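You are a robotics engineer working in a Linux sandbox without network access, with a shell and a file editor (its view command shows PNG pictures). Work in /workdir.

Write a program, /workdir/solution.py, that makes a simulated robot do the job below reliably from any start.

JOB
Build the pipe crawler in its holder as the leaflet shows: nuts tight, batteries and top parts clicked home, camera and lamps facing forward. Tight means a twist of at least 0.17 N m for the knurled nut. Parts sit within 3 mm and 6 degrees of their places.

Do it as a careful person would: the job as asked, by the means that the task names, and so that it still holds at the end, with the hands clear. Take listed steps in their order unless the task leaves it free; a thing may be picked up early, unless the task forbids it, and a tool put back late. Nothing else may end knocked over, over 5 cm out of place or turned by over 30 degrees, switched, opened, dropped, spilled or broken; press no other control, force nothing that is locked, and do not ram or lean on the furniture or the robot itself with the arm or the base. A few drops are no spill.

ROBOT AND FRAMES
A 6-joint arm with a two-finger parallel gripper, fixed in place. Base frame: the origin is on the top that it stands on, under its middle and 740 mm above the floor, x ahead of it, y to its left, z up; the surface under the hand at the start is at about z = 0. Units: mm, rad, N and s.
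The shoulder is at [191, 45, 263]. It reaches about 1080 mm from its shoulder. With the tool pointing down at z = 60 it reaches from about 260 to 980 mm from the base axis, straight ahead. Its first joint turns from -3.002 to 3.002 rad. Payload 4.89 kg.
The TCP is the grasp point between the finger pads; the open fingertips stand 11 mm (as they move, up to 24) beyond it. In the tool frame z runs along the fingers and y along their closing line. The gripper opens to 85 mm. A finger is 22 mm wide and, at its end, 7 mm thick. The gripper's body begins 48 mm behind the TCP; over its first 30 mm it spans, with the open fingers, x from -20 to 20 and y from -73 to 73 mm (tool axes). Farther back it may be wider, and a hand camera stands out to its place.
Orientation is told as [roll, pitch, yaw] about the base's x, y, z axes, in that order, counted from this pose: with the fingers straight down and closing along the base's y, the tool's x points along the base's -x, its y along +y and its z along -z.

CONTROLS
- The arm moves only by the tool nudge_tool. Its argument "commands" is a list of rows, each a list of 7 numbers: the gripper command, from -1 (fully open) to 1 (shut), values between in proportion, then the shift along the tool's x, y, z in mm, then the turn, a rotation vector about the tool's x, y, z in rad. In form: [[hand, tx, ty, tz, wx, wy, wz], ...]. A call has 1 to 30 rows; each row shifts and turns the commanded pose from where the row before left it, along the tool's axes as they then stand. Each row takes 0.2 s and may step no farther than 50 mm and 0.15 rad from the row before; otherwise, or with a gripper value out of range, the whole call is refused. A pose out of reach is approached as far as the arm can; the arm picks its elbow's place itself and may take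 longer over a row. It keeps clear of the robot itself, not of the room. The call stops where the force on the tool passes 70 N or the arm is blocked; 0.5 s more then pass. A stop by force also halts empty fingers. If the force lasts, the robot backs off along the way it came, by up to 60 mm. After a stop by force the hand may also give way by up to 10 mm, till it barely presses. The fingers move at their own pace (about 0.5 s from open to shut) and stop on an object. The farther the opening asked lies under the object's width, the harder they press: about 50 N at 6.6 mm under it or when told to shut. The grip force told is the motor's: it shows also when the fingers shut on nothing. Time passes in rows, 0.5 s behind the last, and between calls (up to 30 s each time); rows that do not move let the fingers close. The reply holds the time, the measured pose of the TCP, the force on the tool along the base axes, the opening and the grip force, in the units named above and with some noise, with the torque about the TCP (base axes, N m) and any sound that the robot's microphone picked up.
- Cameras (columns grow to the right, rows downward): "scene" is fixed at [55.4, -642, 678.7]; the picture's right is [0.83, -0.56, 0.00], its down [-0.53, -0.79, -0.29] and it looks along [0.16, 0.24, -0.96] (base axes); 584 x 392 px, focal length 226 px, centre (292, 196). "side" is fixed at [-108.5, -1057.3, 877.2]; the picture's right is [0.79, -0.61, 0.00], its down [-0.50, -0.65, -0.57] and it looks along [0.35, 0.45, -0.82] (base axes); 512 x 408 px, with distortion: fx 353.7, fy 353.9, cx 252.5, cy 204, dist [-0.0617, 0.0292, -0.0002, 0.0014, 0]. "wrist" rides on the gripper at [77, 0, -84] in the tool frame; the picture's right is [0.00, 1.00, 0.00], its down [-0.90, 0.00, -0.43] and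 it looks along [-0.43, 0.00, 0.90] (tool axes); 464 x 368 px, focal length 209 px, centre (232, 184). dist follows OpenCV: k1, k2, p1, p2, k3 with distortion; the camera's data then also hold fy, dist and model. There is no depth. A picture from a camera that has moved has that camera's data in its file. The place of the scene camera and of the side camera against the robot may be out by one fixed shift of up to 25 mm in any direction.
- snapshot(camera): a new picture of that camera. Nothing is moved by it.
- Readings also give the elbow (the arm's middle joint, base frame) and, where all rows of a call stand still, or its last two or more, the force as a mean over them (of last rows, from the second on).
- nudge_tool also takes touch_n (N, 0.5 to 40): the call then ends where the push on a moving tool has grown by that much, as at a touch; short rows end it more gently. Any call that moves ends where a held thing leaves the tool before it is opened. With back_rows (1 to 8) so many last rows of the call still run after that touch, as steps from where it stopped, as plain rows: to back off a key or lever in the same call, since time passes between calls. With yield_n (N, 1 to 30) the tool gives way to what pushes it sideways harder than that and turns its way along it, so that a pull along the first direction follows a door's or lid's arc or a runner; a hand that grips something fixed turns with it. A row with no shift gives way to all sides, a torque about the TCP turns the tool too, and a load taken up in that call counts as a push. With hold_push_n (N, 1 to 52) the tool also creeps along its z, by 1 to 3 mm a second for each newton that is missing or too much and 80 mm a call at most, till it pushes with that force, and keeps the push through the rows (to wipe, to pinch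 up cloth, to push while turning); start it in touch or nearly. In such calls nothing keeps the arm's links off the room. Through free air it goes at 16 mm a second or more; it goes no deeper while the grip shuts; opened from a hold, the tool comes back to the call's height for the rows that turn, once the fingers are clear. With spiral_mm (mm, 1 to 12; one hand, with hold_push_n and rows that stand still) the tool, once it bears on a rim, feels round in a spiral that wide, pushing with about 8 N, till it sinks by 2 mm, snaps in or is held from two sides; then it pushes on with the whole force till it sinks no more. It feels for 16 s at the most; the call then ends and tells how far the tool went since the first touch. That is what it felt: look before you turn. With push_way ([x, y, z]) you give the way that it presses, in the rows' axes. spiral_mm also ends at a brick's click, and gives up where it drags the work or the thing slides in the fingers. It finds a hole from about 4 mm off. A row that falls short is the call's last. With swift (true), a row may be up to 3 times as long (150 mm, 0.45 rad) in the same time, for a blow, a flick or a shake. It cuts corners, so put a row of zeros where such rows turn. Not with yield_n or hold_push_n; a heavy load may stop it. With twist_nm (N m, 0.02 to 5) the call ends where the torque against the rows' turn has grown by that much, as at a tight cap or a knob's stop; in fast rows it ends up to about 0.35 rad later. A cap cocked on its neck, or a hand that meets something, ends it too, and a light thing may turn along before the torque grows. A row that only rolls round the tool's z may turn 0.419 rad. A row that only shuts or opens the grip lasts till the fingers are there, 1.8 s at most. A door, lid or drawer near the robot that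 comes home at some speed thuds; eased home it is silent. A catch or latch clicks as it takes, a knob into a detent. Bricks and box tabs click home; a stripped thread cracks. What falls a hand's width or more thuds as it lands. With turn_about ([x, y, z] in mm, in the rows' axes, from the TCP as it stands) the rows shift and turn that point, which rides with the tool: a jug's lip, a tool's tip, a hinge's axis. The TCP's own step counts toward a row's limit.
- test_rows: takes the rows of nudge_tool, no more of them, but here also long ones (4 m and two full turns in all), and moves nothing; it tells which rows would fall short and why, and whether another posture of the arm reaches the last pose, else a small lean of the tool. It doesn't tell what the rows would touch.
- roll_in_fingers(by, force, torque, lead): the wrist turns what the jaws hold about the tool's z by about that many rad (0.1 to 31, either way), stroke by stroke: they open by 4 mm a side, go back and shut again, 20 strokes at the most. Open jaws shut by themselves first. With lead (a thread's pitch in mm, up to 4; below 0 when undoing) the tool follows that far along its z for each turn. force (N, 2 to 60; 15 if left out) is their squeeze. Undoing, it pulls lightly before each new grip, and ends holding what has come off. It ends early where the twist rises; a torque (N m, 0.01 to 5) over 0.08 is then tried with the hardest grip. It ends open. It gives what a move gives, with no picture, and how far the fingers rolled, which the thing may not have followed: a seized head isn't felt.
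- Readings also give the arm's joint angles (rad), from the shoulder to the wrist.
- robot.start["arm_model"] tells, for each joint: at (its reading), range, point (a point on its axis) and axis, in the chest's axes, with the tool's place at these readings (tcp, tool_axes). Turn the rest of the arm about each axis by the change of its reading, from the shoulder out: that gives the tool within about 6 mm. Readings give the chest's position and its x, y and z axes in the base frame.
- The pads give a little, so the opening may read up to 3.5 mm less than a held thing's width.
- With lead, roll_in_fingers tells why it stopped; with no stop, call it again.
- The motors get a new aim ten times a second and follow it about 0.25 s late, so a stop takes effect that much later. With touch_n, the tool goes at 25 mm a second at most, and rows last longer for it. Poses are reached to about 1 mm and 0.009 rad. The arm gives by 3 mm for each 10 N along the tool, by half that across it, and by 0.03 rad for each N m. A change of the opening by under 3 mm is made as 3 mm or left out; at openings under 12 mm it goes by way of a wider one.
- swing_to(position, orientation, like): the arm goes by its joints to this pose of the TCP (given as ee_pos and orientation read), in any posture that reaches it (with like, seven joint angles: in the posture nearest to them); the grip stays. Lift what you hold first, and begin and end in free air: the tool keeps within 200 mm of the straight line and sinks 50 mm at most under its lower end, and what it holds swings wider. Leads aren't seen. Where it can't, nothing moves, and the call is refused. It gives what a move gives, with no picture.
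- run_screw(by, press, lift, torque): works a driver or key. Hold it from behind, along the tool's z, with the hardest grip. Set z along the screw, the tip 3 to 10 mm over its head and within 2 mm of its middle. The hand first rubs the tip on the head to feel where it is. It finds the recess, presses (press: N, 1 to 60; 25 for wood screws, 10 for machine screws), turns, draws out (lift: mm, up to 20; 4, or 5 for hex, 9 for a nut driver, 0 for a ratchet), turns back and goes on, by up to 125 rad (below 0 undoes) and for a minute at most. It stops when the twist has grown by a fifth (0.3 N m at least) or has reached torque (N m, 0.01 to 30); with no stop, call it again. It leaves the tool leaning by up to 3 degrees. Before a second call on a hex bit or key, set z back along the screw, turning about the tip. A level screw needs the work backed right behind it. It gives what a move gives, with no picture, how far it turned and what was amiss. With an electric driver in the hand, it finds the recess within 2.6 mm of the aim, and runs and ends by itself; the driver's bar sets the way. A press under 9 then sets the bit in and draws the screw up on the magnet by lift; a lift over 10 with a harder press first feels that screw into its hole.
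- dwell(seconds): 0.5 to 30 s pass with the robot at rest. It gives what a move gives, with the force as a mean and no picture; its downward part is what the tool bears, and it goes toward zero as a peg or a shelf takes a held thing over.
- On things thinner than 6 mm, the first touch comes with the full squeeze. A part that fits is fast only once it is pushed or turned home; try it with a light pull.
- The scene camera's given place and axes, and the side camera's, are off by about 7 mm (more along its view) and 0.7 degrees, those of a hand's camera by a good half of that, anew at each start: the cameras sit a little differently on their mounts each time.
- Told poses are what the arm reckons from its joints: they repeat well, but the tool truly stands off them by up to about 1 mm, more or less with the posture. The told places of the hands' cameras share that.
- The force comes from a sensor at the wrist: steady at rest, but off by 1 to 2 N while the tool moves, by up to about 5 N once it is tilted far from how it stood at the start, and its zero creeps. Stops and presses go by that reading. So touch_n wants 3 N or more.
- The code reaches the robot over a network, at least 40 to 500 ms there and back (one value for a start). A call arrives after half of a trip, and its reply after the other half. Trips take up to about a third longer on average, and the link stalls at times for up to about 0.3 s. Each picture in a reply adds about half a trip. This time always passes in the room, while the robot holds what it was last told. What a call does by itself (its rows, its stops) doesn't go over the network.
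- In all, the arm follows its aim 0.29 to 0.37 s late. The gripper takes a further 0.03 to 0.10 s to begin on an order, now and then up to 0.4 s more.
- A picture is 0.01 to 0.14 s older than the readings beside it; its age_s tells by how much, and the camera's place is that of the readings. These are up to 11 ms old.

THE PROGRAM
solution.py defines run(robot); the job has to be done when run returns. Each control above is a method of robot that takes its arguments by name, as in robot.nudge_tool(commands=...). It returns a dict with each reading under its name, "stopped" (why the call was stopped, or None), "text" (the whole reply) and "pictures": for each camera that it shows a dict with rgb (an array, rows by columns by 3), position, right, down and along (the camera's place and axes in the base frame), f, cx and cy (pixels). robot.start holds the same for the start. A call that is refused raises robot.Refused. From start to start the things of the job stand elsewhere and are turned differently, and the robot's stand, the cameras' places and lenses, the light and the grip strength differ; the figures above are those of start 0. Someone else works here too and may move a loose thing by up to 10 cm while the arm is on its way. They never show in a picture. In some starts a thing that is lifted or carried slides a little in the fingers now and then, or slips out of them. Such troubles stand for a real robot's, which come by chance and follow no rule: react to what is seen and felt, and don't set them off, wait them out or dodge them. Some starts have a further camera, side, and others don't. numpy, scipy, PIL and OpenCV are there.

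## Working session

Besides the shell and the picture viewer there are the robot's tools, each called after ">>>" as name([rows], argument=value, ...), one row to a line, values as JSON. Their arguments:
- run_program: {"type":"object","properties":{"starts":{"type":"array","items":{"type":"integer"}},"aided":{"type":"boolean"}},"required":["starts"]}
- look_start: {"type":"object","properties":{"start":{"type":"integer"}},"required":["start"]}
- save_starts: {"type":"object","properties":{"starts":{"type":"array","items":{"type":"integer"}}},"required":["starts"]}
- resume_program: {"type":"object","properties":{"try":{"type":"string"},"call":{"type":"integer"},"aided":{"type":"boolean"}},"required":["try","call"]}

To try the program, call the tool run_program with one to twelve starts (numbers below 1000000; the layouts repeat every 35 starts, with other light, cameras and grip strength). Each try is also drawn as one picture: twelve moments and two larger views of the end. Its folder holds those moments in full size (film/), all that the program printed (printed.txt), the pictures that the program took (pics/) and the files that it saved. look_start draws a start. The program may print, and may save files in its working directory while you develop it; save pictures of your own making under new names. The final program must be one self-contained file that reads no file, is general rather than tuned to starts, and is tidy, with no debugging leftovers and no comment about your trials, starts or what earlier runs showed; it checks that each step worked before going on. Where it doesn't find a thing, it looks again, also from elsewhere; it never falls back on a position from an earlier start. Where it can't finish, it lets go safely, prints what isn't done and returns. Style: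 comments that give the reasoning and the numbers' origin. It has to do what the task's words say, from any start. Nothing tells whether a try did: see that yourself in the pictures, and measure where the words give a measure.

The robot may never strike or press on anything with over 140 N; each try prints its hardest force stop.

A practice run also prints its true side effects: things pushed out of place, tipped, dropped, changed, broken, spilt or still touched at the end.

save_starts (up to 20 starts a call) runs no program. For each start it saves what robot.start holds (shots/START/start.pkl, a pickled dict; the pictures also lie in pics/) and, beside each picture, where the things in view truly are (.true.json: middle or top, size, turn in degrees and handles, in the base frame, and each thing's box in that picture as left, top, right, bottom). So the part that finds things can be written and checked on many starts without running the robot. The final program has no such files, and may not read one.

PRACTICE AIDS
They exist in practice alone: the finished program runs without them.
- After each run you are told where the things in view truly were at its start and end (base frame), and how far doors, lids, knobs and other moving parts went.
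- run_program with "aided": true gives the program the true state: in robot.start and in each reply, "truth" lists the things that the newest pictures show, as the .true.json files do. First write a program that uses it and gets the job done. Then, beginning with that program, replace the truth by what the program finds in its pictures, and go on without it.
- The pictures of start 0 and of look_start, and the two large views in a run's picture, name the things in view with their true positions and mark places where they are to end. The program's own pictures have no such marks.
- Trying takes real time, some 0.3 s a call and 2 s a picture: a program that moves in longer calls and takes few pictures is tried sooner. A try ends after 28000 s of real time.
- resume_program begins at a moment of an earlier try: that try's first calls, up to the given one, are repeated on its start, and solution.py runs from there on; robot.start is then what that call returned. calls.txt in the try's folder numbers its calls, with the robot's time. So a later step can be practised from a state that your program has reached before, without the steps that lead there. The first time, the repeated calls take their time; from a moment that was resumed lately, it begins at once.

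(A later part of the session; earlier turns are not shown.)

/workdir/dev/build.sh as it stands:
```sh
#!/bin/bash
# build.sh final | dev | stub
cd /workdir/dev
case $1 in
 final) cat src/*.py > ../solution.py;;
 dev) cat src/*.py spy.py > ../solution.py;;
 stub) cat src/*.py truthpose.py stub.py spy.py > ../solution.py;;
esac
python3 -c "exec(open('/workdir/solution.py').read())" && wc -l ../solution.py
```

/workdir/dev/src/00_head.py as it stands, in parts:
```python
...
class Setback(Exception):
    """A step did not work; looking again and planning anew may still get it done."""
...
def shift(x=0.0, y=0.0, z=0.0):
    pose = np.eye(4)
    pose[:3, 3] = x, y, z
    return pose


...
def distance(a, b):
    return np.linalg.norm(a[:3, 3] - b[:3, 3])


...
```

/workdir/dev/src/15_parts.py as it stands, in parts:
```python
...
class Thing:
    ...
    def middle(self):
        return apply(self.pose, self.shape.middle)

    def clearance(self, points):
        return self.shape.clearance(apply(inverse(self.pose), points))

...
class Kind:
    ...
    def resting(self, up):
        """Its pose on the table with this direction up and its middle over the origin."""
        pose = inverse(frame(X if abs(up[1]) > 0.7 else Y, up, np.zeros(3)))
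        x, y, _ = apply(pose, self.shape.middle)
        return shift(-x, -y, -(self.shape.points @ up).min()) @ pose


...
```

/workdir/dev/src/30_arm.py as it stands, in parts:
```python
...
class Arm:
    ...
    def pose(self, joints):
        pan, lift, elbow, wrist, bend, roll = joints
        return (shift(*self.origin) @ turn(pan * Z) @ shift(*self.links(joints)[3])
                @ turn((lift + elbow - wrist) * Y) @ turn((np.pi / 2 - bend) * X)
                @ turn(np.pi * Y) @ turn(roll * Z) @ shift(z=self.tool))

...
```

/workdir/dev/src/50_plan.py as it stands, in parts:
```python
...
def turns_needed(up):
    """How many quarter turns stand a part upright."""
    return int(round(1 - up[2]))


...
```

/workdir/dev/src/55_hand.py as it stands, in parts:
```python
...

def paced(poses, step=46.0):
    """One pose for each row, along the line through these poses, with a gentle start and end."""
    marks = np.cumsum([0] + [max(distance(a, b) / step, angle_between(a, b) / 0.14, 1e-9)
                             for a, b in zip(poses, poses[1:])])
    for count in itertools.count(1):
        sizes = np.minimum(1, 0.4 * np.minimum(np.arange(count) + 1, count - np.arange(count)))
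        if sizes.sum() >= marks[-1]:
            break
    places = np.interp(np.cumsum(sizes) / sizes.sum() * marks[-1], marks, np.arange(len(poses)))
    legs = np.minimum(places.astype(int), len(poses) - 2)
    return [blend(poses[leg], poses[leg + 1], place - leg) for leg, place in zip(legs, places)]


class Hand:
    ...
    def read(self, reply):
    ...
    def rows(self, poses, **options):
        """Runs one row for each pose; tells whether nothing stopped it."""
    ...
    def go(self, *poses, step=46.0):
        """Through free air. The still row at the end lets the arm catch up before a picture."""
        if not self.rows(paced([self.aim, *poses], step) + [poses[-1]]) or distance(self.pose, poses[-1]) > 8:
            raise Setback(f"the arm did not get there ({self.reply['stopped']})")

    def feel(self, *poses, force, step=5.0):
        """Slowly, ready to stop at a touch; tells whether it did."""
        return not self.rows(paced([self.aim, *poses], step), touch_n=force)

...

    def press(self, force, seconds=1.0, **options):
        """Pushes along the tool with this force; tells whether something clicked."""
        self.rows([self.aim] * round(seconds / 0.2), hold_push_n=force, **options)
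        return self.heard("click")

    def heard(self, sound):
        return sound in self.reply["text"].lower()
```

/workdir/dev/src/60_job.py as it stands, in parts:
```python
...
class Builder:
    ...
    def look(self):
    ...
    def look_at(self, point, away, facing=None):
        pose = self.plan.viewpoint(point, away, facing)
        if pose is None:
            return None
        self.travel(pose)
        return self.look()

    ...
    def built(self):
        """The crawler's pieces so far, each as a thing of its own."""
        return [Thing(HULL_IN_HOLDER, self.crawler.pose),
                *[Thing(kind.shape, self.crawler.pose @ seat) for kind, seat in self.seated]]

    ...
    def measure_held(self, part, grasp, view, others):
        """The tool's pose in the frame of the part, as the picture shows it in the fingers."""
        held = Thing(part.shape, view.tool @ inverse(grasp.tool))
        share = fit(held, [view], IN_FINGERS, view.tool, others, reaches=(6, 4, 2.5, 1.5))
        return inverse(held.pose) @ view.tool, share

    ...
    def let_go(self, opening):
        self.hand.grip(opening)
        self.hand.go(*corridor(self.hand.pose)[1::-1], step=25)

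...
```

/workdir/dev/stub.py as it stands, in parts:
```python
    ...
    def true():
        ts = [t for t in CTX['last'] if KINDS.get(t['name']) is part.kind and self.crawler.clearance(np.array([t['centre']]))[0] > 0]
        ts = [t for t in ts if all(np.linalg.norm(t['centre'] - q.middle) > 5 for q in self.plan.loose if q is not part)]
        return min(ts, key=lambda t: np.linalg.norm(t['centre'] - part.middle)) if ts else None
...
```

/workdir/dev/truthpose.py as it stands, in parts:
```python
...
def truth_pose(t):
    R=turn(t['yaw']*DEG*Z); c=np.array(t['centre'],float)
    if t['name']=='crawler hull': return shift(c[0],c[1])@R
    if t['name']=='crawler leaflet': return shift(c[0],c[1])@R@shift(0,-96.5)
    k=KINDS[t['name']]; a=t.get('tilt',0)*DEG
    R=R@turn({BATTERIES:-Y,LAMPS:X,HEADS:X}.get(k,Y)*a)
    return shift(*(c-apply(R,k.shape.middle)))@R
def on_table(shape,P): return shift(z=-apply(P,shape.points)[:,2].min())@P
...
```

```bash
cd /workdir; cat dev/src/60_job.py dev/spy.py dev/stub.py dev/truthpose.py dev/tr.py dev/load.py dev/mont.py
```

```text
# -------------------------------------------------------------------------------------- the job

class Builder:
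    def __init__(self, robot):
        self.robot, self.hand, self.arm = robot, Hand(robot), Arm(robot.start)
        self.plan = Planner(self.arm, self.hand.pose)
        self.crawler = self.plan.crawler
        self.seated = []            # (kind, seat) of what has been fitted
        self.views = []
        self.camera_in_tool = inverse(self.hand.pose) @ camera_pose(robot.start["pictures"]["wrist"])
        self.camera_error = np.eye(4)

    # ------------------------------------------------------------------------------ looking

    def look(self):
        picture = self.robot.snapshot(camera="wrist")["pictures"]["wrist"]
        tool = camera_pose(picture) @ inverse(self.camera_in_tool)
        view = View(picture, self.camera_error,
                    [Thing(gripper_shape(round(self.hand.gap)), tool), Thing(STAND, np.eye(4))])
        view.tool = tool
        self.views.append(view)
        return view

    def travel(self, pose, part=None, grasp=None):
        """Through free air, with the part in the fingers or else with them wide open."""
        goal = self.arm.solve(pose)
        if goal is None:
            raise Setback("out of reach")
        if part is None:
            self.hand.opening = 85
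        load = NO_LOAD if part is None else load_balls(part.shape, grasp)
        self.hand.go(*self.plan.route(self.hand.joints, goal, max(self.hand.gap, self.hand.opening), load, part), pose)

    def look_at(self, point, away, facing=None):
        pose = self.plan.viewpoint(point, away, facing)
        if pose is None:
            return None
        self.travel(pose)
        return self.look()

    def survey(self):
        self.find_hull()
        hull = self.crawler.pose
        self.plan.on_table = list(apply(hull, np.vstack([np.zeros(3), box(250, 230, 0)])))
        for side in BOTH:
            for camera in sorted(BOTH, key=lambda s: s * hull[:3, 0] @ hull[:3, 3]):
                pose = hull @ shift(z=320) @ turn(side * 20 * DEG * X) @ frame(-camera * Y, -Z, np.zeros(3))
                if self.arm.solve(pose) is not None:
                    self.travel(pose)
                    self.look()
                    break
        self.find_obstacles()
        for facing in (X, Y, -X, -Y):
            self.look_at(apply(hull, HULL_TOP * Z), 120, hull[:3, :3] @ facing)
        self.calibrate(self.views[-4:])
        for x, y in ((-135, 130), (-380, 130), (-380, -160), (-135, -160), (135, -160), (380, -160), (380, 130), (135, 130)):
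            self.plan.visited.append(apply(hull, np.array([x, y, 0])))
            self.look_at(self.plan.visited[-1], 230)
        self.calibrate(self.views)
        self.find_parts()
        self.plan.on_table += [part.middle for part in self.plan.loose if part.pose is not None]

    def calibrate(self, views):
        """Finds the hull's pose and the camera's true place on the hand together."""
        hull = Thing(HULL, self.crawler.pose)
        fit(hull, views, reaches=(8, 6, 4, 2.5, 1.5, 1.5), mounting=MOUNTING)
        self.camera_error = inverse(views[0].told) @ views[0].pose
        self.crawler.pose = hull.pose
        for view in self.views:
            view.pose = view.told @ self.camera_error

    def built(self):
        """The crawler's pieces so far, each as a thing of its own."""
        return [Thing(HULL_IN_HOLDER, self.crawler.pose),
                *[Thing(kind.shape, self.crawler.pose @ seat) for kind, seat in self.seated]]

    def measure_crawler(self, views, others=()):
        """The hull has play in its holder and the cover on the hull: whichever is on top counts."""
        pieces = self.built()
        base = next((piece for piece in pieces if piece.shape is COVER), Thing(HULL, self.crawler.pose))
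        before = base.pose
        share = fit(base, views, (1, 1, 0.3, 0.002, 0.002, 0.01), others=[
            *others, *[piece for piece in pieces[1:] if piece is not base]], reaches=(3, 2, 1.5))
        if share > 0.5:
            self.crawler.pose = base.pose @ inverse(before) @ self.crawler.pose

    def measure_held(self, part, grasp, view, others):
        """The tool's pose in the frame of the part, as the picture shows it in the fingers."""
        held = Thing(part.shape, view.tool @ inverse(grasp.tool))
        share = fit(held, [view], IN_FINGERS, view.tool, others, reaches=(6, 4, 2.5, 1.5))
        return inverse(held.pose) @ view.tool, share

    # ----------------------------------------------------------------------------- handling

    def approach(self, part, next_move):
        """Goes to the stand-off for the part's next move, till a look from there bears it out."""
        for _ in range(5):
            move = next_move()
            if move is None:
                raise Setback(f"no way to take the {part.kind.name}")
            self.travel(corridor(move.source @ move.grasp.tool)[0])
            planned = part.pose
            self.locate(part)
            source = part.pose @ inverse(planned) @ move.source
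            if (distance(source, move.source) < 15 and angle_between(source, move.source) < 0.3
                    and self.plan.passable(part, source, move.grasp, 1.5, -10)):
                return move._replace(source=source)
        raise Setback(f"the {part.kind.name} is not where it was seen")

    def take(self, part, move):
        hand, (top, low, end) = self.hand, corridor(move.source @ move.grasp.tool)
        hand.opening = move.grasp.opening
        if hand.feel(top, low, end, force=8) and distance(hand.pose, end) > 3:
            hand.go(top)
            raise Setback(f"something is in the way at the {part.kind.name}")
        hand.grip(0)
        if not -5 < hand.gap - move.grasp.width < 4:
            hand.grip(move.grasp.opening)
            hand.go(low, top)
            raise Setback(f"the fingers missed the {part.kind.name}")
        hand.go(low, top, step=25)

    def let_go(self, opening):
        self.hand.grip(opening)
        self.hand.go(*corridor(self.hand.pose)[1::-1], step=25)

    def set_down(self, part, move):
        hand, end = self.hand, move.target @ move.grasp.tool
        self.travel(corridor(end)[0], part, move.grasp)
        self.measure_held(part, move.grasp, self.look(), ())
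        hand.go(shift(z=15) @ end, shift(z=8) @ end, step=25)
        if not hand.feel(shift(z=-5) @ end, force=4, step=1.5):
            raise Setback("no table under the part")
        part.pose = move.target
        self.let_go(min(move.grasp.opening, hand.gap + 16))

    def fit_in(self, part, move, seat):
        hand, kind = self.hand, part.kind
        twin = inverse(self.crawler.pose @ seat) @ move.target
        self.travel(corridor(move.target @ move.grasp.tool)[0], part, move.grasp)
        view = self.look()
        tool, _ = self.measure_held(part, move.grasp, view, ())
        self.measure_crawler([view], [Thing(part.shape, view.tool @ inverse(tool))])
        end = self.crawler.pose @ seat @ twin @ move.grasp.tool
        self.end = end
        hand.go(shift(z=kind.entry + 5) @ end, step=20)
        hand.feel(shift(z=-2) @ end, force=4, step=1.5)
        if kind.joint == "weight":
            if hand.pose[2, 3] - end[2, 3] > 1.5:
                hand.press(10, spiral_mm=3)
        elif kind.joint == "click":
            if not hand.press(45, spiral_mm=3):
                hand.press(52)
        else:
            hand.press(8, spiral_mm=2)
            for _ in range(4):
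                hand.read(self.robot.roll_in_fingers(by=31, force=15, torque=0.25, lead=1.0))
                if hand.pose[2, 3] - end[2, 3] < 1:
                    break
            hand.opening = hand.gap
        self.let_go(move.grasp.width + 8)
        self.plan.loose.remove(part)
        self.seated.append((kind, seat))
        self.crawler.shape = self.crawler.shape.joined(kind.shape, seat)
        hand.grip(85)
        self.look()

    def install(self, kind, seat):
        for _ in range(6):
            part = min((part for part in self.plan.loose if part.kind is kind),
                       key=lambda part: distance(part.pose, self.crawler.pose @ seat))
            try:
                move = self.approach(part, lambda: self.plan.next_move(part, self.crawler.pose @ seat))
                self.take(part, move)
                if move.seats:
                    return self.fit_in(part, move, seat)
                self.set_down(part, move)
            except Setback as setback:
                print("setback:", setback)
                if self.hand.opening == 0:
                    self.let_go(self.hand.gap + 12)
        raise Setback(f"gave up on the {kind.name}")

    def build(self):
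        self.survey()
        for part in [part for part in self.plan.loose if self.plan.hemmed_in(part)]:
            for _ in range(3):
                try:
                    move = self.approach(part, lambda: self.plan.move_aside(part))
                    self.take(part, move)
                    self.set_down(part, move)
                    break
                except Setback as setback:
                    print("setback:", setback)
        for kind, seat in STEPS:
            self.install(kind, seat)


def run(robot):
    Builder(robot).build()


# ======================= dev only
import pickle, time, traceback
np.set_printoptions(suppress=True, precision=2, linewidth=200)
LOG = []; CTX = {'b': None, 'tag': '', 'truth': {}}
def note_truth(r):
    for t in r.get('truth') or []:
        if t['name'] in ('crawler hull', 'crawler leaflet'): CTX['truth'][t['name']] = t
class Spy:
    def __init__(s, r): s.r = r; s.start = r.start; s.Refused = r.Refused; s.n = 0; note_truth(r.start)
    def __getattr__(s, name):
        def call(**k):
            o = getattr(s.r, name)(**k); s.n += 1; b = CTX['b']
            if name == 'snapshot':
                note_truth(o); CTX['last'] = o.get('truth')
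                p = dict(o['pictures'][k['camera']]); p.update(name=CTX['tag'], n=s.n, gap=b.hand.gap, ee=b.hand.pose, truth=o.get('truth'), err=b.camera_error, crawler=b.crawler.pose,
                    seated=len(b.seated), loose=[(x.kind.name, x.pose) for x in b.plan.loose], cam=k['camera']); LOG.append(p)
            elif name != 'test_rows':
                opts = {a: v for a, v in k.items() if a != 'commands'}
                lines = [l for l in o['text'].split('\n') if not l.startswith('joints allow') and l.split(':')[0] not in ('t', 'ee_pos', 'orientation', 'contact_force', 'moment', 'finger_gap', 'finger_force', 'joint angles', 'elbow', 'chest position', 'chest axes', 'mean force', 'truth')]
                txt = ' | '.join(lines).replace('the force on the tool changed by as much as was asked', 'TOUCH')
                if (opts and 'touch_n' not in opts) or o['stopped'] or 'sound' in txt or 'heard' in txt or VERBOSE or (CTX['tag'].startswith('take') and len(k['commands']) == 1 and 0):
                    e = getattr(b, 'end', None); d = (np.array(o['ee_pos']) - e[:3, 3]) if e is not None else np.zeros(3)
                    print(f"   #{s.n} t={o['t']} {name[:5]} {opts} d={(d if abs(d).max() < 60 else np.array(o['ee_pos'])).round(1)} F={o['contact_force']} gap={o['finger_gap']} {txt[:TXT]}")
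            return o
        return call
VERBOSE = False; TXT = 330
def traced(name, show=None):
    old = getattr(Builder, name)
    def new(self, *a, **k):
        tag = CTX['tag']; CTX['tag'] = name + ''.join(' ' + x.kind.name for x in a if isinstance(x, Part)); before = self.crawler.pose
        try: out = old(self, *a, **k)
        finally: CTX['tag'] = tag
        if show: print(f"#{self.robot.n} t={self.hand.reply['t']:.0f} {name}", *show(self, out, before, *a))
        return out
    setattr(Builder, name, new)
def dpose(a, b):
    E = inverse(a) @ b; return f"{E[:3, 3].round(1)} {(turn_vector(E) / DEG).round(1)}"
def run(robot):
    b = CTX['b'] = Builder(Spy(robot)); t0 = time.process_time()
    try: b.build()
    except Exception: print(traceback.format_exc()[-1500:])
    print('cpu', round(time.process_time() - t0), 'pics', len(LOG))
    pickle.dump(dict(start=robot.start, pics=LOG), open('pics.pkl', 'wb'))
traced('survey'); traced('locate')
traced('calibrate', lambda s, o, c, *a: (dpose(np.eye(4), s.camera_error), 'hull', s.crawler.pose[:3, 3]))
traced('take', lambda s, o, c, p, m: (p.kind.name, 'seat' if m.seats else 'move', 'gap', s.hand.gap, 'of', m.grasp.width, 'lean %.0f' % (np.arccos(-s.hand.pose[2, 2].clip(-1, 1)) / DEG), 'r %.0f' % s.arm.polar(p.middle)[0], 'DARING' * s.plan.daring))
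traced('set_down'); traced('fit_in')
traced('measure_held', lambda s, o, c, p, g, *a: (dpose(np.eye(4), inverse(o[0]) @ g.tool), 'share %.2f' % o[1]))
traced('measure_crawler', lambda s, o, c, *a: (dpose(c, s.crawler.pose),))
def _find_hull(self):
    if 'crawler hull' not in CTX['truth']: self.look()
    self.crawler.pose = truth_pose(CTX['truth']['crawler hull'])
def _find_obstacles(self):
    t = CTX['truth'].get('crawler leaflet'); L = truth_pose(t) if t else self.crawler.pose @ shift(-150, 190)
    self.plan.fixed += [Thing(LEAFLET, L), Thing(WALL, L), Thing(BIN, self.crawler.pose @ shift(570, 330))]
def _find_parts(self):
    seen = {}
    for T in [self.robot.start['truth']] + [p['truth'] for p in LOG]:
        for t in T or []:
            if t['name'] in KINDS: seen[t['name'], tuple(np.round(np.array(t['centre']) / 3))] = t
    for t in seen.values():
        k = KINDS[t['name']]; p = Part(k, on_table(k.shape, truth_pose(t)))
        if all(np.linalg.norm(p.middle - q.middle) > 15 for q in self.plan.loose): self.plan.loose.append(p)
    print(len(self.plan.loose), 'parts')
def _locate(self, part):
    view = self.look(); before = part.pose
    def true():
        ts = [t for t in CTX['last'] if KINDS.get(t['name']) is part.kind and self.crawler.clearance(np.array([t['centre']]))[0] > 0]
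        ts = [t for t in ts if all(np.linalg.norm(t['centre'] - q.middle) > 5 for q in self.plan.loose if q is not part)]
        return min(ts, key=lambda t: np.linalg.norm(t['centre'] - part.middle)) if ts else None
    t = true()
    if t is None or np.linalg.norm(t['centre'] - part.middle) > 25:
        if t is None: self.robot.snapshot(camera='scene'); t = true()
        print('   moved', t); view = self.look_at(np.array(t['centre']), 100); t = true()
    slack = ON_TABLE * (1, 1, 1, 1, 1, 1e-3 if part.kind is NUTS else 1)
    q = fit(part, [view], slack)
    if q < .5 or np.linalg.norm(t['centre'] - part.middle) > 3:
        best = (0, None)
        for up in part.kind.ups:
            for yaw in range(0, 360, 15):
                p = Part(part.kind, shift(*t['centre'][:2]) @ turn(yaw * DEG * Z) @ part.kind.resting(up))
                if abs(p.middle[2] - t['centre'][2]) < 3 and abs(np.arccos(up[2]) / DEG - t['tilt']) < (20 if part.kind is not AXLES else 200): best = max(best, (fit(p, [view], slack), p.pose), key=lambda x: x[0])
        print('   truth differs', q, t, best[0]); q, part.pose = best
    print(f'   locate {part.kind.name} share {q:.2f} vs truth', (part.middle - t['centre']).round(1), 'tilt', t['tilt'])
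Builder.find_hull = _find_hull; Builder.find_obstacles = _find_obstacles; Builder.find_parts = _find_parts; Builder.locate = _locate
KINDS={'wheel axle':AXLES,'gear motor':MOTORS,'battery pack':BATTERIES,'crawler cover':COVERS,'knurled nut':NUTS,'camera mast':MASTS,'camera head':HEADS,'head lamp':LAMPS,'stub antenna':ANTENNAS}
def truth_pose(t):
    R=turn(t['yaw']*DEG*Z); c=np.array(t['centre'],float)
    if t['name']=='crawler hull': return shift(c[0],c[1])@R
    if t['name']=='crawler leaflet': return shift(c[0],c[1])@R@shift(0,-96.5)
    k=KINDS[t['name']]; a=t.get('tilt',0)*DEG
    R=R@turn({BATTERIES:-Y,LAMPS:X,HEADS:X}.get(k,Y)*a)
    return shift(*(c-apply(R,k.shape.middle)))@R
def on_table(shape,P): return shift(z=-apply(P,shape.points)[:,2].min())@P
def fuse(shape,other,seat):
    return Shape(shape.solids+[(c,apply(seat,p)) for c,p in other.solids])
import pickle,json,numpy as np,glob
def truth(i):
    T={}
    for f in glob.glob(f'/workdir/shots/{i}/pics/*.true.json'):
        for t in json.load(open(f))['things']:
            T[(t['name'],tuple(t.get('centre',t.get('top',[]))))]=t
    return sorted(T.values(),key=lambda t:t['name'])
def start(i): return pickle.load(open(f'/workdir/shots/{i}/start.pkl','rb'))
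import glob,sys,time,pickle
for f in sorted(glob.glob('/workdir/dev/src/*.py')): exec(compile(open(f).read(),f,'exec'))
exec(open('/workdir/dev/truthpose.py').read())
from tr import *
np.set_printoptions(suppress=True,precision=2,linewidth=170)
import sys,pickle,numpy as np,cv2
from PIL import Image
def mont(ims,out,cols=3,sc=1.0):
    ims=[cv2.resize(i,None,fx=sc,fy=sc,interpolation=cv2.INTER_CUBIC) for i in ims]
    h=max(i.shape[0] for i in ims); w=max(i.shape[1] for i in ims)
    M=np.zeros((h*((len(ims)+cols-1)//cols),w*cols,3),np.uint8)
    for k,i in enumerate(ims): M[h*(k//cols):h*(k//cols)+i.shape[0],w*(k%cols):w*(k%cols)+i.shape[1]]=i
    Image.fromarray(M).save(out)
if __name__=='__main__':
    P=pickle.load(open(sys.argv[1],'rb'))
    idx=eval(sys.argv[2])
    mont([P[i]['rgb'] for i in idx],'/tmp/v.png',int(sys.argv[3]),float(sys.argv[4]))
```

```bash
cd /workdir; ls runs; ls runs/009_start11 | head -20; cut -c1-260 runs/009_start11/printed.txt | tail -70
```

```text
003_start0
004_start0
005_start0
006_start0
007_start0
008_start11
009_start11
calls.txt
film
film.png
pics
pics.pkl
printed.txt
solution.py
#12 t=22 calibrate [-2.6  0.1  1.2] [ 0.2 -0.3 -0.1] hull [ 559.08 -318.46    0.  ]
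#26 t=42 calibrate [-2.5 -0.8  1.6] [ 0.  -0.3 -0.5] hull [ 559.14 -318.39   -0.22]
13 parts
   locate wheel axle share 0.71 vs truth [ 0.6 -0.6 -0. ] tilt 0
#31 t=54 take wheel axle seat gap 16.8 of 16 lean 0 r 347 
#33 t=56 measure_held [ 1.6 -0.4 -0.9] [-0.  -1.4 -0. ] share 0.67
#33 t=56 measure_crawler [-0.1 -0.2 -0. ] [-0.  -0.  -0.1]
   locate wheel axle share 0.68 vs truth [ 0.4  0.  -0. ] tilt 0
#44 t=79 take wheel axle seat gap 16.8 of 16 lean 0 r 382 
#46 t=82 measure_held [ 1.  -0.3 -1.6] [-0.1 -1.9  0. ] share 0.66
#46 t=82 measure_crawler [-0.1  0.2  0. ] [0. 0. 0.]
   locate gear motor share 0.80 vs truth [ 0.9 -0.4 -0.6] tilt 0
#57 t=106 take gear motor seat gap 33.9 of 34 lean 0 r 423 
#59 t=108 measure_held [ 0.3 -0.3 -1.9] [ 0.   0.9 -0. ] share 0.71
#59 t=108 measure_crawler [-0.5 -0.1 -0.1] [-0.   0.   0.1]
   #61 t=112.6 nudge {'touch_n': 4} d=[ 0.1 -0.1 15.5] F=[0.1, -0.1, -1.3] gap=33.9 stopped in row 8: TOUCH; the commanded pose now lies on the row's line, as far along as the tool got
   #62 t=131.2 nudge {'hold_push_n': 10, 'spiral_mm': 3} d=[ 0.1 -0.7 -0.5] F=[-5.1, 5.2, 8.5] gap=33.9 the tool went since the first touch: [0.2, -0.8, 0.0]
   locate battery pack share 0.83 vs truth [ 0.5 -0.3 -0.1] tilt 90
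#71 t=152 take battery pack move gap 35.9 of 35.8 lean 28 r 545 
#73 t=158 measure_held [-2.4 -0.1 -0.2] [-0.1  0.6  0.1] share 0.57
   #75 t=162.1 nudge {'touch_n': 4} d=[ 338.6 -402.2   28.2] F=[-1.1, 1.2, -0.8] gap=35.9 stopped in row 9: TOUCH; the commanded pose now lies on the row's line, as far along as the tool got
   locate battery pack share 0.81 vs truth [ 0.2 -0.2 -0. ] tilt 90
#82 t=180 take battery pack move gap 35.9 of 35.8 lean 7 r 448 
#84 t=182 measure_held [-2.2 -0.3  1.2] [-0.   1.6 -0.1] share 0.67
   #86 t=187.0 nudge {'touch_n': 4} d=[477.2 -73.9  27.1] F=[0.4, -0.1, 0.0] gap=35.9 stopped in row 9: TOUCH; the commanded pose now lies on the row's line, as far along as the tool got
   locate battery pack share 0.81 vs truth [ 0.9 -0.  -0. ] tilt 90
#93 t=201 take battery pack move gap 35.9 of 35.8 lean 21 r 426 
   #94 t=204.3 nudge {} d=[ 426.7 -214.1  181.8] F=[-0.1, -0.5, -3.8] gap=0.0 heard: thud | stopped in row 11: the held thing left the tool; the commanded pose is now the measured one
setback: the arm did not get there (stopped in row 11: the held thing left the tool; the commanded pose is now the measured one)
   truth differs 0.214923294058303 {'name': 'battery pack', 'centre': [479.0, -88.0, 19.0], 'size': [24.0, 36.0, 37.0], 'yaw': -51.0, 'tilt': 0, 'foot_top_z': [0.0, 37.0]} 0.817282372014695
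   locate battery pack share 0.82 vs truth [ 0.1 -0.7 -0.7] tilt 0
   locate battery pack share 0.89 vs truth [ 0.1 -0.7 -0.8] tilt 0
#103 t=221 take battery pack seat gap 35.9 of 35.8 lean 1 r 428 
#105 t=224 measure_held [ 0.2 -0.3 -0.7] [-0.   1.9 -0. ] share 0.66
#105 t=224 measure_crawler [ 0.8  0.4 -0. ] [-0.  -0.   0.5]
   #107 t=228.6 nudge {'touch_n': 4} d=[ 0.  -1.  13.1] F=[0.5, -1.0, -0.7] gap=35.9 stopped in row 9: TOUCH; the commanded pose now lies on the row's line, as far along as the tool got
   #108 t=232.8 nudge {'hold_push_n': 45, 'spiral_mm': 3} d=[ 0.  -0.1  0. ] F=[-1.9, 0.2, 1.5] gap=35.9 the tool went since the first touch: [0.0, 0.3, -11.7] | heard: snap | stopped in row 5: it sank and bears again, or is held from two sides; the commanded 
   #109 t=234.5 nudge {'hold_push_n': 52} d=[ 0.3 -0.8 -1.8] F=[-11.2, 9.4, 47.4] gap=35.9 
setback: the arm did not get there (None)
   moved {'name': 'battery pack', 'centre': [532.0, -292.0, 46.0], 'size': [24.0, 36.0, 37.0], 'yaw': -44.0, 'tilt': 0, 'foot_top_z': [27.0, 64.0]}
   truth differs 0.0029428668783777747 {'name': 'battery pack', 'centre': [532.0, -292.0, 46.0], 'size': [24.0, 36.0, 37.0], 'yaw': -44.0, 'tilt': 0, 'foot_top_z': [27.0, 64.0]} 0
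Traceback (most recent call last):
  File "solution.py", line 1197, in run
    try: b.build()
         ~~~~~~~^^
  File "solution.py", line 1104, in build
    self.install(kind, seat)
    ~~~~~~~~~~~~^^^^^^^^^^^^
  File "solution.py", line 1081, in install
    move = self.approach(part, lambda: self.plan.next_move(part, self.crawler.pose @ seat))
  File "solution.py", line 1011, in approach
    self.locate(part)
    ~~~~~~~~~~~^^^^^^
  File "solution.py", line 1188, in new
    try: out = old(self, *a, **k)
               ~~~^^^^^^^^^^^^^^^
  File "solution.py", line 1154, in _locate
    print(f'   locate {part.kind.name} share {q:.2f} vs truth', (part.middle - t['centre']).round(1), 'tilt', t['tilt'])
                                                                 ^^^^^^^^^^^
  File "solution.py", line 235, in middle
    return apply(self.pose, self.shape.middle)
  File "solution.py", line 56, in apply
    return points @ pose[:3, :3].T + pose[:3, 3]
                    ~~~~^^^^^^^^
TypeError: 'NoneType' object is not subscriptable

cpu 4 pics 32
```

View /workdir/start0/pics/000_scene.png

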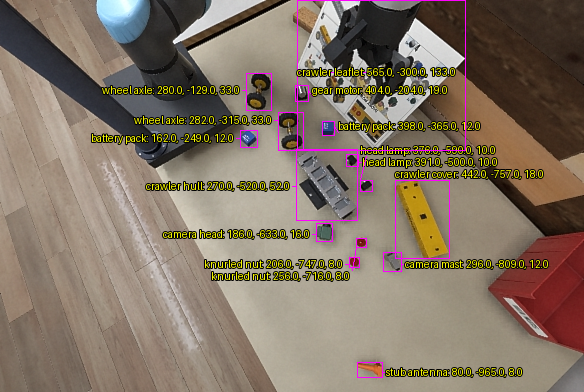

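```bash
cd /workdir; python3 - <<'E'
import re
p='dev/src/55_hand.py'; s=open(p).read()
old=s[s.index('    def press(self'):]
new='''    def press(self, force, seconds=1.0, **options):
        """Pushes along the tool with this force and eases off; tells whether a catch snapped."""
        if self.rows([self.aim] * round(seconds / 0.2), hold_push_n=force, **options):
            # The robot's aim now lies beyond the tool by what the arm has given.
            snapped, load = self.heard("snap"), self.reply["contact_force"] @ self.pose[:3, :3]
            self.aim = self.pose @ shift(*-GIVE * load)
            self.rows(paced([self.aim, self.pose], 10))
            return snapped
        return self.heard("snap")

    def heard(self, sound):
        return sound in self.reply["text"].lower()

    def lost_hold(self):
        return "left the tool" in (self.reply["stopped"] or "")


'''
s=s.replace(old,new)
s=s.replace('''def paced(''','''GIVE = np.array([0.15, 0.15, 0.3])      # mm for each N along the tool's axes, as given for the arm


def paced(''')
open(p,'w').write(s)

p='dev/src/60_job.py'; s=open(p).read()
old=s[s.index("        hand.go(shift(z=kind.entry + 5) @ end, step=20)"):s.index("        self.let_go(move.grasp.width + 8)")]
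new='''        hand.go(shift(z=kind.entry + 5) @ end, step=20)
        hand.feel(shift(z=-2) @ end, force=4, step=1.5)

        def height():
            return hand.pose[2, 3] - end[2, 3]

        if kind.joint == "thread":
            hand.press(6)
            for _ in range(6):
                hand.read(self.robot.roll_in_fingers(by=31, force=15, torque=0.25, lead=1.0))
                if height() < 1 and hand.reply["stopped"]:
                    break
            hand.opening = hand.gap
        else:
            snapped = height() > 1 and hand.press(10, 1 + height() / 16)
            if height() > kind.entry - 2.5:
                snapped = hand.press(12, spiral_mm=3)
            if kind.joint == "click" and not snapped:
                hand.press(52, 1.6)
'''
s=s.replace(old,new)
s=s.replace('''                       key=lambda part: distance(part.pose, self.crawler.pose @ seat))''','''                       key=lambda part: 1000 * turns_needed(part.pose[2, :3]) + distance(part.pose, self.crawler.pose @ seat))''')
s=s.replace('''                if self.hand.opening == 0:
                    self.let_go(self.hand.gap + 12)
''','''                if self.hand.lost_hold():
                    part.pose = shift(*self.hand.pose[:2, 3]) @ kind.resting(kind.ups[0])
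                    self.hand.opening = 85
                    self.hand.go(shift(z=40) @ self.hand.pose)
                    self.locate(part)
                elif self.hand.opening == 0:
                    self.let_go(self.hand.gap + 12)
''')
s=s.replace("        for _ in range(6):\n            part = min","        for _ in range(9):\n            part = min")
s=s.replace('''            raise Setback(f"the fingers missed the {part.kind.name}")
''','''            raise Setback(f"the fingers missed the {part.kind.name}")
        self.measure_held(part, move.grasp, self.look(), ())
''')
open(p,'w').write(s)

p='dev/stub.py'; s=open(p).read()
s=s.replace("self.crawler.clearance(np.array([t['centre']]))[0] > 0]","all(np.linalg.norm(t['centre'] - q.middle) > 9 for q in self.built()[1:])]")
s=s.replace("        if t is None: self.robot.snapshot(camera='scene'); t = true()\n","""        if t is None: self.robot.snapshot(camera='scene'); t = true()
        for d in ((0, 0), (200, 0), (-200, 0), (0, 200), (0, -200)):
            if t is None: self.look_at(part.middle + (*d, 0), 250); t = true()
""")
s=s.replace("best = (0, None)","best = (0, on_table(part.shape, truth_pose(t)))")
s=s.replace("if abs(p.middle[2] - t['centre'][2]) < 3 and","p.pose[2, 3] += (t['centre'][2] - p.middle[2]) * (t['foot_top_z'][0] > 4)\n                if abs(p.middle[2] - t['centre'][2]) < 3 and")
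open(p,'w').write(s)
p='dev/spy.py'; s=open(p).read()
s=s.replace("txt = ' | '.join(lines).replace('the force on the tool changed by as much as was asked', 'TOUCH')","txt = ' | '.join(lines).replace('the force on the tool changed by as much as was asked', 'TOUCH').replace(\"; the commanded pose now lies on the row's line, as far along as the tool got\", '').replace('the commanded pose is now the measured one', 'RESET')")
s=s.replace("TXT = 330","TXT = 430")
open(p,'w').write(s)
E
dev/build.sh stub
```

```text
1230 ../solution.py
```

>>> run_program(starts=[0], aided=true)

```text
start 0: the program ran to its end; ended at 782 s after 281 calls; force stops 0; side effects: none; picture: runs/010_start0/film.png
truly, at the start (base frame, mm): wheel axle middle [282.0, -315.0, 33.0], turned -26.0 degrees; wheel axle middle [280.0, -129.0, 33.0], turned -43.0 degrees; gear motor middle [404.0, -204.0, 19.0], turned -112.0 degrees; crawler cover middle [442.0, -757.0, 18.0], turned 70.0 degrees; battery pack middle [162.0, -249.0, 12.0], turned 12.0 degrees; knurled nut middle [256.0, -716.0, 8.0], turned -70.0 degrees; battery pack middle [398.0, -365.0, 12.0], turned -35.0 degrees; knurled nut middle [206.0, -747.0, 8.0], turned 58.0 degrees; camera mast middle [296.0, -809.0, 12.0], turned -97.0 degrees; camera head middle [186.0, -633.0, 16.0], turned 47.0 degrees; head lamp middle [391.0, -500.0, 10.0], turned -178.0 degrees; head lamp middle [376.0, -590.0, 10.0], turned 89.0 degrees; stub antenna middle [80.0, -965.0, 8.0], turned 138.0 degrees; crawler hull middle [270.0, -520.0, 52.0], turned -90.0 degrees; crawler leaflet middle [565.0, -300.0, 133.0], turned -88.0 degrees
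truly, at the end (base frame, mm): wheel axle middle [269.0, -440.0, 38.0], turned -89.0 degrees; wheel axle middle [268.0, -599.0, 38.0], turned -90.0 degrees; gear motor middle [270.0, -520.0, 46.0], turned -90.0 degrees; crawler cover middle [270.0, -519.0, 62.0], turned -90.0 degrees; battery pack middle [269.0, -557.0, 46.0], turned -90.0 degrees; knurled nut middle [264.0, -450.0, 83.0], turned -133.0 degrees; battery pack middle [270.0, -483.0, 46.0], turned -90.0 degrees; knurled nut middle [269.0, -580.0, 78.0], turned 22.0 degrees; camera mast middle [296.0, -809.0, 12.0], turned -96.0 degrees; camera head middle [103.0, -599.0, 16.0], turned 60.0 degrees; head lamp middle [391.0, -500.0, 10.0], turned -178.0 degrees; head lamp middle [376.0, -590.0, 10.0], turned 89.0 degrees; stub antenna middle [80.0, -965.0, 8.0], turned 138.0 degrees; crawler hull middle [270.0, -520.0, 52.0], turned -91.0 degrees; parts bin middle [580.0, -1070.0, 63.0], turned -87.0 degrees
0.0 | strokes: 0 | stopped: the jaws are shut, and hold nothing
   locate knurled nut share 0.91 vs truth [-0.6  1.3 -0.4] tilt 0
#213 t=487 measure_held [-0.5  0.4 -0.6] [ 0.  2. -0.] share 0.87
#214 t=490 take knurled nut seat gap 24.8 of 25.4 lean 0 r 760 
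#216 t=492 measure_held [-0.8  0.4 -0. ] [-0.   1.4  0. ] share 0.72
#216 t=492 measure_crawler [ 1.4 -1.  -0. ] [0.  0.  0.9]
   #218 t=498.2 nudge {'touch_n': 4} d=[-0.2 -0.3  4.9] F=[-0.6, 0.0, 0.5] gap=24.8 stopped in row 9: TOUCH
   #219 t=500.2 nudge {'hold_push_n': 6} d=[-0.2 -0.3  4.9] F=[-0.8, 1.7, 5.2] gap=24.8 
   #221 t=563.6 roll_ {'by': 31, 'force': 15, 'torque': 0.25, 'lead': 1.0} d=[ 1.  -0.6  2.5] F=[0.0, -0.3, -0.5] gap=37.6 fingers rolled: 17.104 | strokes: 6
   #222 t=626.2 roll_ {'by': 31, 'force': 15, 'torque': 0.25, 'lead': 1.0} d=[-0.7 -0.7  0.1] F=[-0.3, -0.3, -0.1] gap=37.6 fingers rolled: 15.708 | strokes: 6
   #223 t=662.0 roll_ {'by': 31, 'force': 15, 'torque': 0.25, 'lead': 1.0} d=[-0.7 -0.6 -1.2] F=[-0.2, 0.1, -0.8] gap=37.6 fingers rolled: 4.887 | strokes: 4 | stopped: the twist at the wrist rose to the torque asked for
   locate camera mast share 0.85 vs truth [-0.6  0.8 -0.3] tilt 101
setback: the fingers missed the camera mast
   locate camera mast share 0.80 vs truth [-0.6  1.  -0.3] tilt 101
setback: the fingers missed the camera mast
   locate camera mast share 0.79 vs truth [-0.5  1.  -0.3] tilt 101
setback: the fingers missed the camera mast
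   locate camera mast share 0.85 vs truth [-0.8  1.1 -0.2] tilt 101
setback: the fingers missed the camera mast
   locate camera mast share 0.80 vs truth [-0.7  1.1 -0.2] tilt 101
setback: the fingers missed the camera mast
   locate camera mast share 0.78 vs truth [-0.9  0.9 -0.2] tilt 101
setback: the fingers missed the camera mast
   locate camera mast share 0.84 vs truth [-0.7  0.8 -0.2] tilt 101
setback: the fingers missed the camera mast
   locate camera mast share 0.85 vs truth [-0.5  0.7 -0.2] tilt 101
setback: the fingers missed the camera mast
   locate camera mast share 0.87 vs truth [-0.4  0.8 -0.2] tilt 101
setback: the fingers missed the camera mast
Traceback (most recent call last):
  File "solution.py", line 1221, in run
    try: b.build()
         ~~~~~~~^^
  File "solution.py", line 1125, in build
    self.install(kind, seat)
    ~~~~~~~~~~~~^^^^^^^^^^^^
  File "solution.py", line 1111, in install
    raise Setback(f"gave up on the {kind.name}")
<run_path>.Setback: gave up on the camera mast

cpu 7 pics 69
```

```bash
cd /workdir; cut -c1-250 runs/010_start0/printed.txt | sed -n '4,95p' | grep -v "locate"
```

```text
#32 t=68 measure_held [-0.8  0.3  0.9] [ 0.1  1.  -0.1] share 0.80
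#33 t=71 take camera head move gap 45.1 of 44.8 lean 0 r 644 
#35 t=73 measure_held [-0.7  0.4  0.9] [ 0.1  1.1 -0.1] share 0.85
   #37 t=79.1 nudge {'touch_n': 4} d=[0. 0. 0.] F=[-0.1, -0.4, 0.3] gap=45.1 stopped in row 10: TOUCH
#44 t=93 measure_held [0.7 0.4 0.8] [ 0.  -1.6 -0. ] share 0.72
#45 t=96 take wheel axle seat gap 16.8 of 16 lean 0 r 384 
#47 t=100 measure_held [0.6 0.3 0.9] [ 0.1 -1.5 -0. ] share 0.67
#47 t=100 measure_crawler [0.2 0.2 0. ] [-0.  -0.  -0.1]
   #49 t=106.6 nudge {'touch_n': 4} d=[-0.6 -0.3  1.2] F=[0.1, -0.1, 0.3] gap=16.8 stopped in row 17: TOUCH
   #50 t=108.7 nudge {'hold_push_n': 10} d=[-0.6 -0.4  1.2] F=[-0.3, 2.3, 8.5] gap=16.8 
#60 t=127 measure_held [-1.4  0.4  0.2] [-0.   1.1 -0. ] share 0.73
#61 t=130 take wheel axle move gap 17.3 of 16 lean 42 r 253 
#63 t=134 measure_held [-1.3  0.4  0.2] [ 0.   1.3 -0. ] share 0.74
   #65 t=138.9 nudge {'touch_n': 4} d=[  96.1 -387.5   62.1] F=[2.9, -2.2, -1.9] gap=17.3 stopped in row 9: TOUCH
#72 t=152 measure_held [ 0.8  0.4 -0.2] [ 0.  -2.9 -0. ] share 0.74
#73 t=156 take wheel axle seat gap 16.8 of 16 lean 0 r 399 
#75 t=159 measure_held [0.1 0.4 2.3] [-0.1 -1.8  0.1] share 0.75
#75 t=159 measure_crawler [-0.5 -0.2 -0.1] [-0.   0.   0.1]
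   #77 t=165.8 nudge {'touch_n': 4} d=[-0.3  0.4  1.7] F=[0.0, -0.2, 0.1] gap=16.8 stopped in row 16: TOUCH
   #78 t=168.0 nudge {'hold_push_n': 10} d=[-0.3  0.3  1.7] F=[-0.5, 2.6, 9.2] gap=16.8 
#88 t=187 measure_held [-0.2  0.5 -0.4] [-0.  -0.7  0. ] share 0.68
#89 t=190 take gear motor seat gap 33.9 of 34 lean 0 r 399 
#91 t=193 measure_held [-1.6  0.5 -0.1] [ 0.   0.8 -0. ] share 0.73
#91 t=193 measure_crawler [-0.1  0.1 -0. ] [ 0.   0.  -0.1]
   #93 t=200.6 nudge {'touch_n': 4} d=[-0.4 -0.5 -0.3] F=[-0.1, -0.3, 0.8] gap=33.9 stopped in row 18: TOUCH
#102 t=217 measure_held [-1.3  0.4  0.9] [ 0.   1.2 -0. ] share 0.77
#103 t=220 take battery pack move gap 36.0 of 35.8 lean 21 r 497 
#105 t=224 measure_held [-1.5  0.3  1.4] [0.  0.8 0. ] share 0.74
   #107 t=229.9 nudge {'touch_n': 4} d=[ 376.8 -261.6   27. ] F=[2.6, -4.6, -3.0] gap=36.0 stopped in row 8: TOUCH
#114 t=244 measure_held [-0.9  0.4  1.4] [-0.  -0.5  0. ] share 0.76
#115 t=247 take battery pack seat gap 36.0 of 35.8 lean 0 r 401 
#117 t=250 measure_held [-0.6  0.3  0.1] [-0.   4.1  0. ] share 0.68
#117 t=250 measure_crawler [0.1 0.2 0. ] [ 0. -0. -0.]
   #119 t=255.7 nudge {'touch_n': 4} d=[-0.3 -1.  16.9] F=[-0.6, -0.5, 1.1] gap=36.0 stopped in row 7: TOUCH
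   #120 t=258.7 nudge {'hold_push_n': 10} d=[-0.1 -0.9 15.7] F=[-2.3, 0.0, 9.5] gap=36.0 
   #122 t=267.3 nudge {'hold_push_n': 12, 'spiral_mm': 3} d=[ 1.5 -1.2 16.4] F=[-2.3, -0.4, 2.0] gap=36.0 the tool went since the first touch: [1.7, -0.7, -0.1] | stopped in row 5: it sank and bears again, or is held from two sides; RESET
   #123 t=270.0 nudge {'hold_push_n': 52} d=[ 0.8 -1.3  4.1] F=[-5.2, 14.9, 50.8] gap=36.0 heard: snap
#133 t=290 measure_held [ 0.8  0.3 -0.8] [-0.  -2.2  0.1] share 0.72
#134 t=292 take battery pack move gap 36.8 of 36.6 lean 42 r 268 
#136 t=296 measure_held [ 0.   0.2 -0.4] [-0.   0.5  0.1] share 0.73
   #138 t=301.2 nudge {'touch_n': 4} d=[ 376.1 -253.5   26.3] F=[2.1, -3.2, -1.0] gap=36.8 stopped in row 10: TOUCH
#145 t=318 measure_held [-1.   0.4  0.8] [ 0.  2. -0.] share 0.71
#146 t=322 take battery pack move gap 36.0 of 35.8 lean 21 r 400 
#148 t=327 measure_held [-0.9  0.3  1. ] [ 0.  1. -0.] share 0.75
   #150 t=332.6 nudge {'touch_n': 4} d=[ 376.1 -261.4   26.7] F=[3.4, -4.9, -2.6] gap=36.0 stopped in row 8: TOUCH
#157 t=348 measure_held [-0.9  0.4  1.2] [-0.  -1.1  0. ] share 0.77
#158 t=350 take battery pack seat gap 36.0 of 35.8 lean 0 r 399 
#160 t=354 measure_held [-0.9  0.2  1.2] [-0.  -1.2  0. ] share 0.69
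#160 t=354 measure_crawler [-0.   0.4 -0. ] [ 0. -0.  0.]
   #162 t=359.3 nudge {'touch_n': 4} d=[ 0.1 -0.5 13.1] F=[-0.2, -0.5, 1.1] gap=36.0 stopped in row 10: TOUCH
   #163 t=362.1 nudge {'hold_push_n': 10} d=[ 0.  -0.5 11.6] F=[-1.7, 0.3, 8.9] gap=36.0 
   #165 t=365.9 nudge {'hold_push_n': 52} d=[ 0.  -0.6  0.7] F=[-5.2, 14.4, 51.7] gap=36.0 heard: snap
#175 t=387 measure_held [0.9 0.5 0.3] [-0.  -0.5 -0.1] share 0.79
#176 t=390 take cover seat gap 57.9 of 58 lean 0 r 847 
#178 t=396 measure_held [0.9 0.4 0.4] [-0.  -0.7 -0.1] share 0.77
#178 t=396 measure_crawler [0. 0. 0.] [-0.  0. -0.]
   #180 t=404.0 nudge {'touch_n': 4} d=[ 0.2 -0.9 15.9] F=[-0.5, 0.0, -1.8] gap=57.9 stopped in row 22: TOUCH
   #181 t=407.1 nudge {'hold_push_n': 10} d=[ 0.3 -1.2 -0.3] F=[-0.5, 2.2, 6.8] gap=57.9 
#191 t=426 measure_held [-0.4  0.4 -0.9] [-0.   2.6 -0. ] share 0.84
#192 t=428 take knurled nut seat gap 24.8 of 25.4 lean 0 r 742 
#194 t=431 measure_held [-0.9  0.4 -0.1] [-0.   1.9  0. ] share 0.84
#194 t=431 measure_crawler [-1.5  0.1  0. ] [-0.   0.  -0.2]
   #196 t=436.6 nudge {'touch_n': 4} d=[-0.5  0.1 10.2] F=[0.2, 0.0, 1.0] gap=24.8 stopped in row 7: TOUCH
   #197 t=438.7 nudge {'hold_push_n': 6} d=[-0.5  0.  10.2] F=[-0.2, 1.3, 5.8] gap=24.8 
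   #199 t=456.8 roll_ {'by': 31, 'force': 15, 'torque': 0.25, 'lead': 1.0} d=[ 1.7  1.  18.1] F=[-0.3, 0.4, 0.0] gap=0.0 fingers rolled: 1.047 | strokes: 1 | stopped: the grip shut on nothing
   #200 t=459.3 roll_ {'by': 31, 'force': 15, 'torque': 0.25, 'lead': 1.0} d=[ 1.7  1.  18.1] F=[-0.3, 0.2, -0.2] gap=0.0 fingers rolled: 0.0 | strokes: 0 | stopped: the jaws are shut, and hold nothing
   #201 t=461.9 roll_ {'by': 31, 'force': 15, 'torque': 0.25, 'lead': 1.0} d=[ 1.7  1.  18.1] F=[-0.3, 0.3, 0.0] gap=0.0 fingers rolled: 0.0 | strokes: 0 | stopped: the jaws are shut, and hold nothing
   #202 t=464.4 roll_ {'by': 31, 'force': 15, 'torque': 0.25, 'lead': 1.0} d=[ 1.7  1.  18.1] F=[-0.4, 0.2, 0.0] gap=0.0 fingers rolled: 0.0 | strokes: 0 | stopped: the jaws are shut, and hold nothing
   #203 t=466.9 roll_ {'by': 31, 'force': 15, 'torque': 0.25, 'lead': 1.0} d=[ 1.7  1.  18.1] F=[-0.4, 0.2, -0.1] gap=0.0 fingers rolled: 0.0 | strokes: 0 | stopped: the jaws are shut, and hold nothing
   #204 t=469.5 roll_ {'by': 31, 'force': 15, 'torque': 0.25, 'lead': 1.0} d=[ 1.7  1.  18.1] F=[-0.4, 0.3, 0.0] gap=0.0 fingers rolled: 0.0 | strokes: 0 | stopped: the jaws are shut, and hold nothing
#213 t=487 measure_held [-0.5  0.4 -0.6] [ 0.  2. -0.] share 0.87
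#214 t=490 take knurled nut seat gap 24.8 of 25.4 lean 0 r 760 
#216 t=492 measure_held [-0.8  0.4 -0. ] [-0.   1.4  0. ] share 0.72
#216 t=492 measure_crawler [ 1.4 -1.  -0. ] [0.  0.  0.9]
   #218 t=498.2 nudge {'touch_n': 4} d=[-0.2 -0.3  4.9] F=[-0.6, 0.0, 0.5] gap=24.8 stopped in row 9: TOUCH
   #219 t=500.2 nudge {'hold_push_n': 6} d=[-0.2 -0.3  4.9] F=[-0.8, 1.7, 5.2] gap=24.8 
   #221 t=563.6 roll_ {'by': 31, 'force': 15, 'torque': 0.25, 'lead': 1.0} d=[ 1.  -0.6  2.5] F=[0.0, -0.3, -0.5] gap=37.6 fingers rolled: 17.104 | strokes: 6
   #222 t=626.2 roll_ {'by': 31, 'force': 15, 'torque': 0.25, 'lead': 1.0} d=[-0.7 -0.7  0.1] F=[-0.3, -0.3, -0.1] gap=37.6 fingers rolled: 15.708 | strokes: 6
   #223 t=662.0 roll_ {'by': 31, 'force': 15, 'torque': 0.25, 'lead': 1.0} d=[-0.7 -0.6 -1.2] F=[-0.2, 0.1, -0.8] gap=37.6 fingers rolled: 4.887 | strokes: 4 | stopped: the twist at the wrist rose to the torque asked for
```

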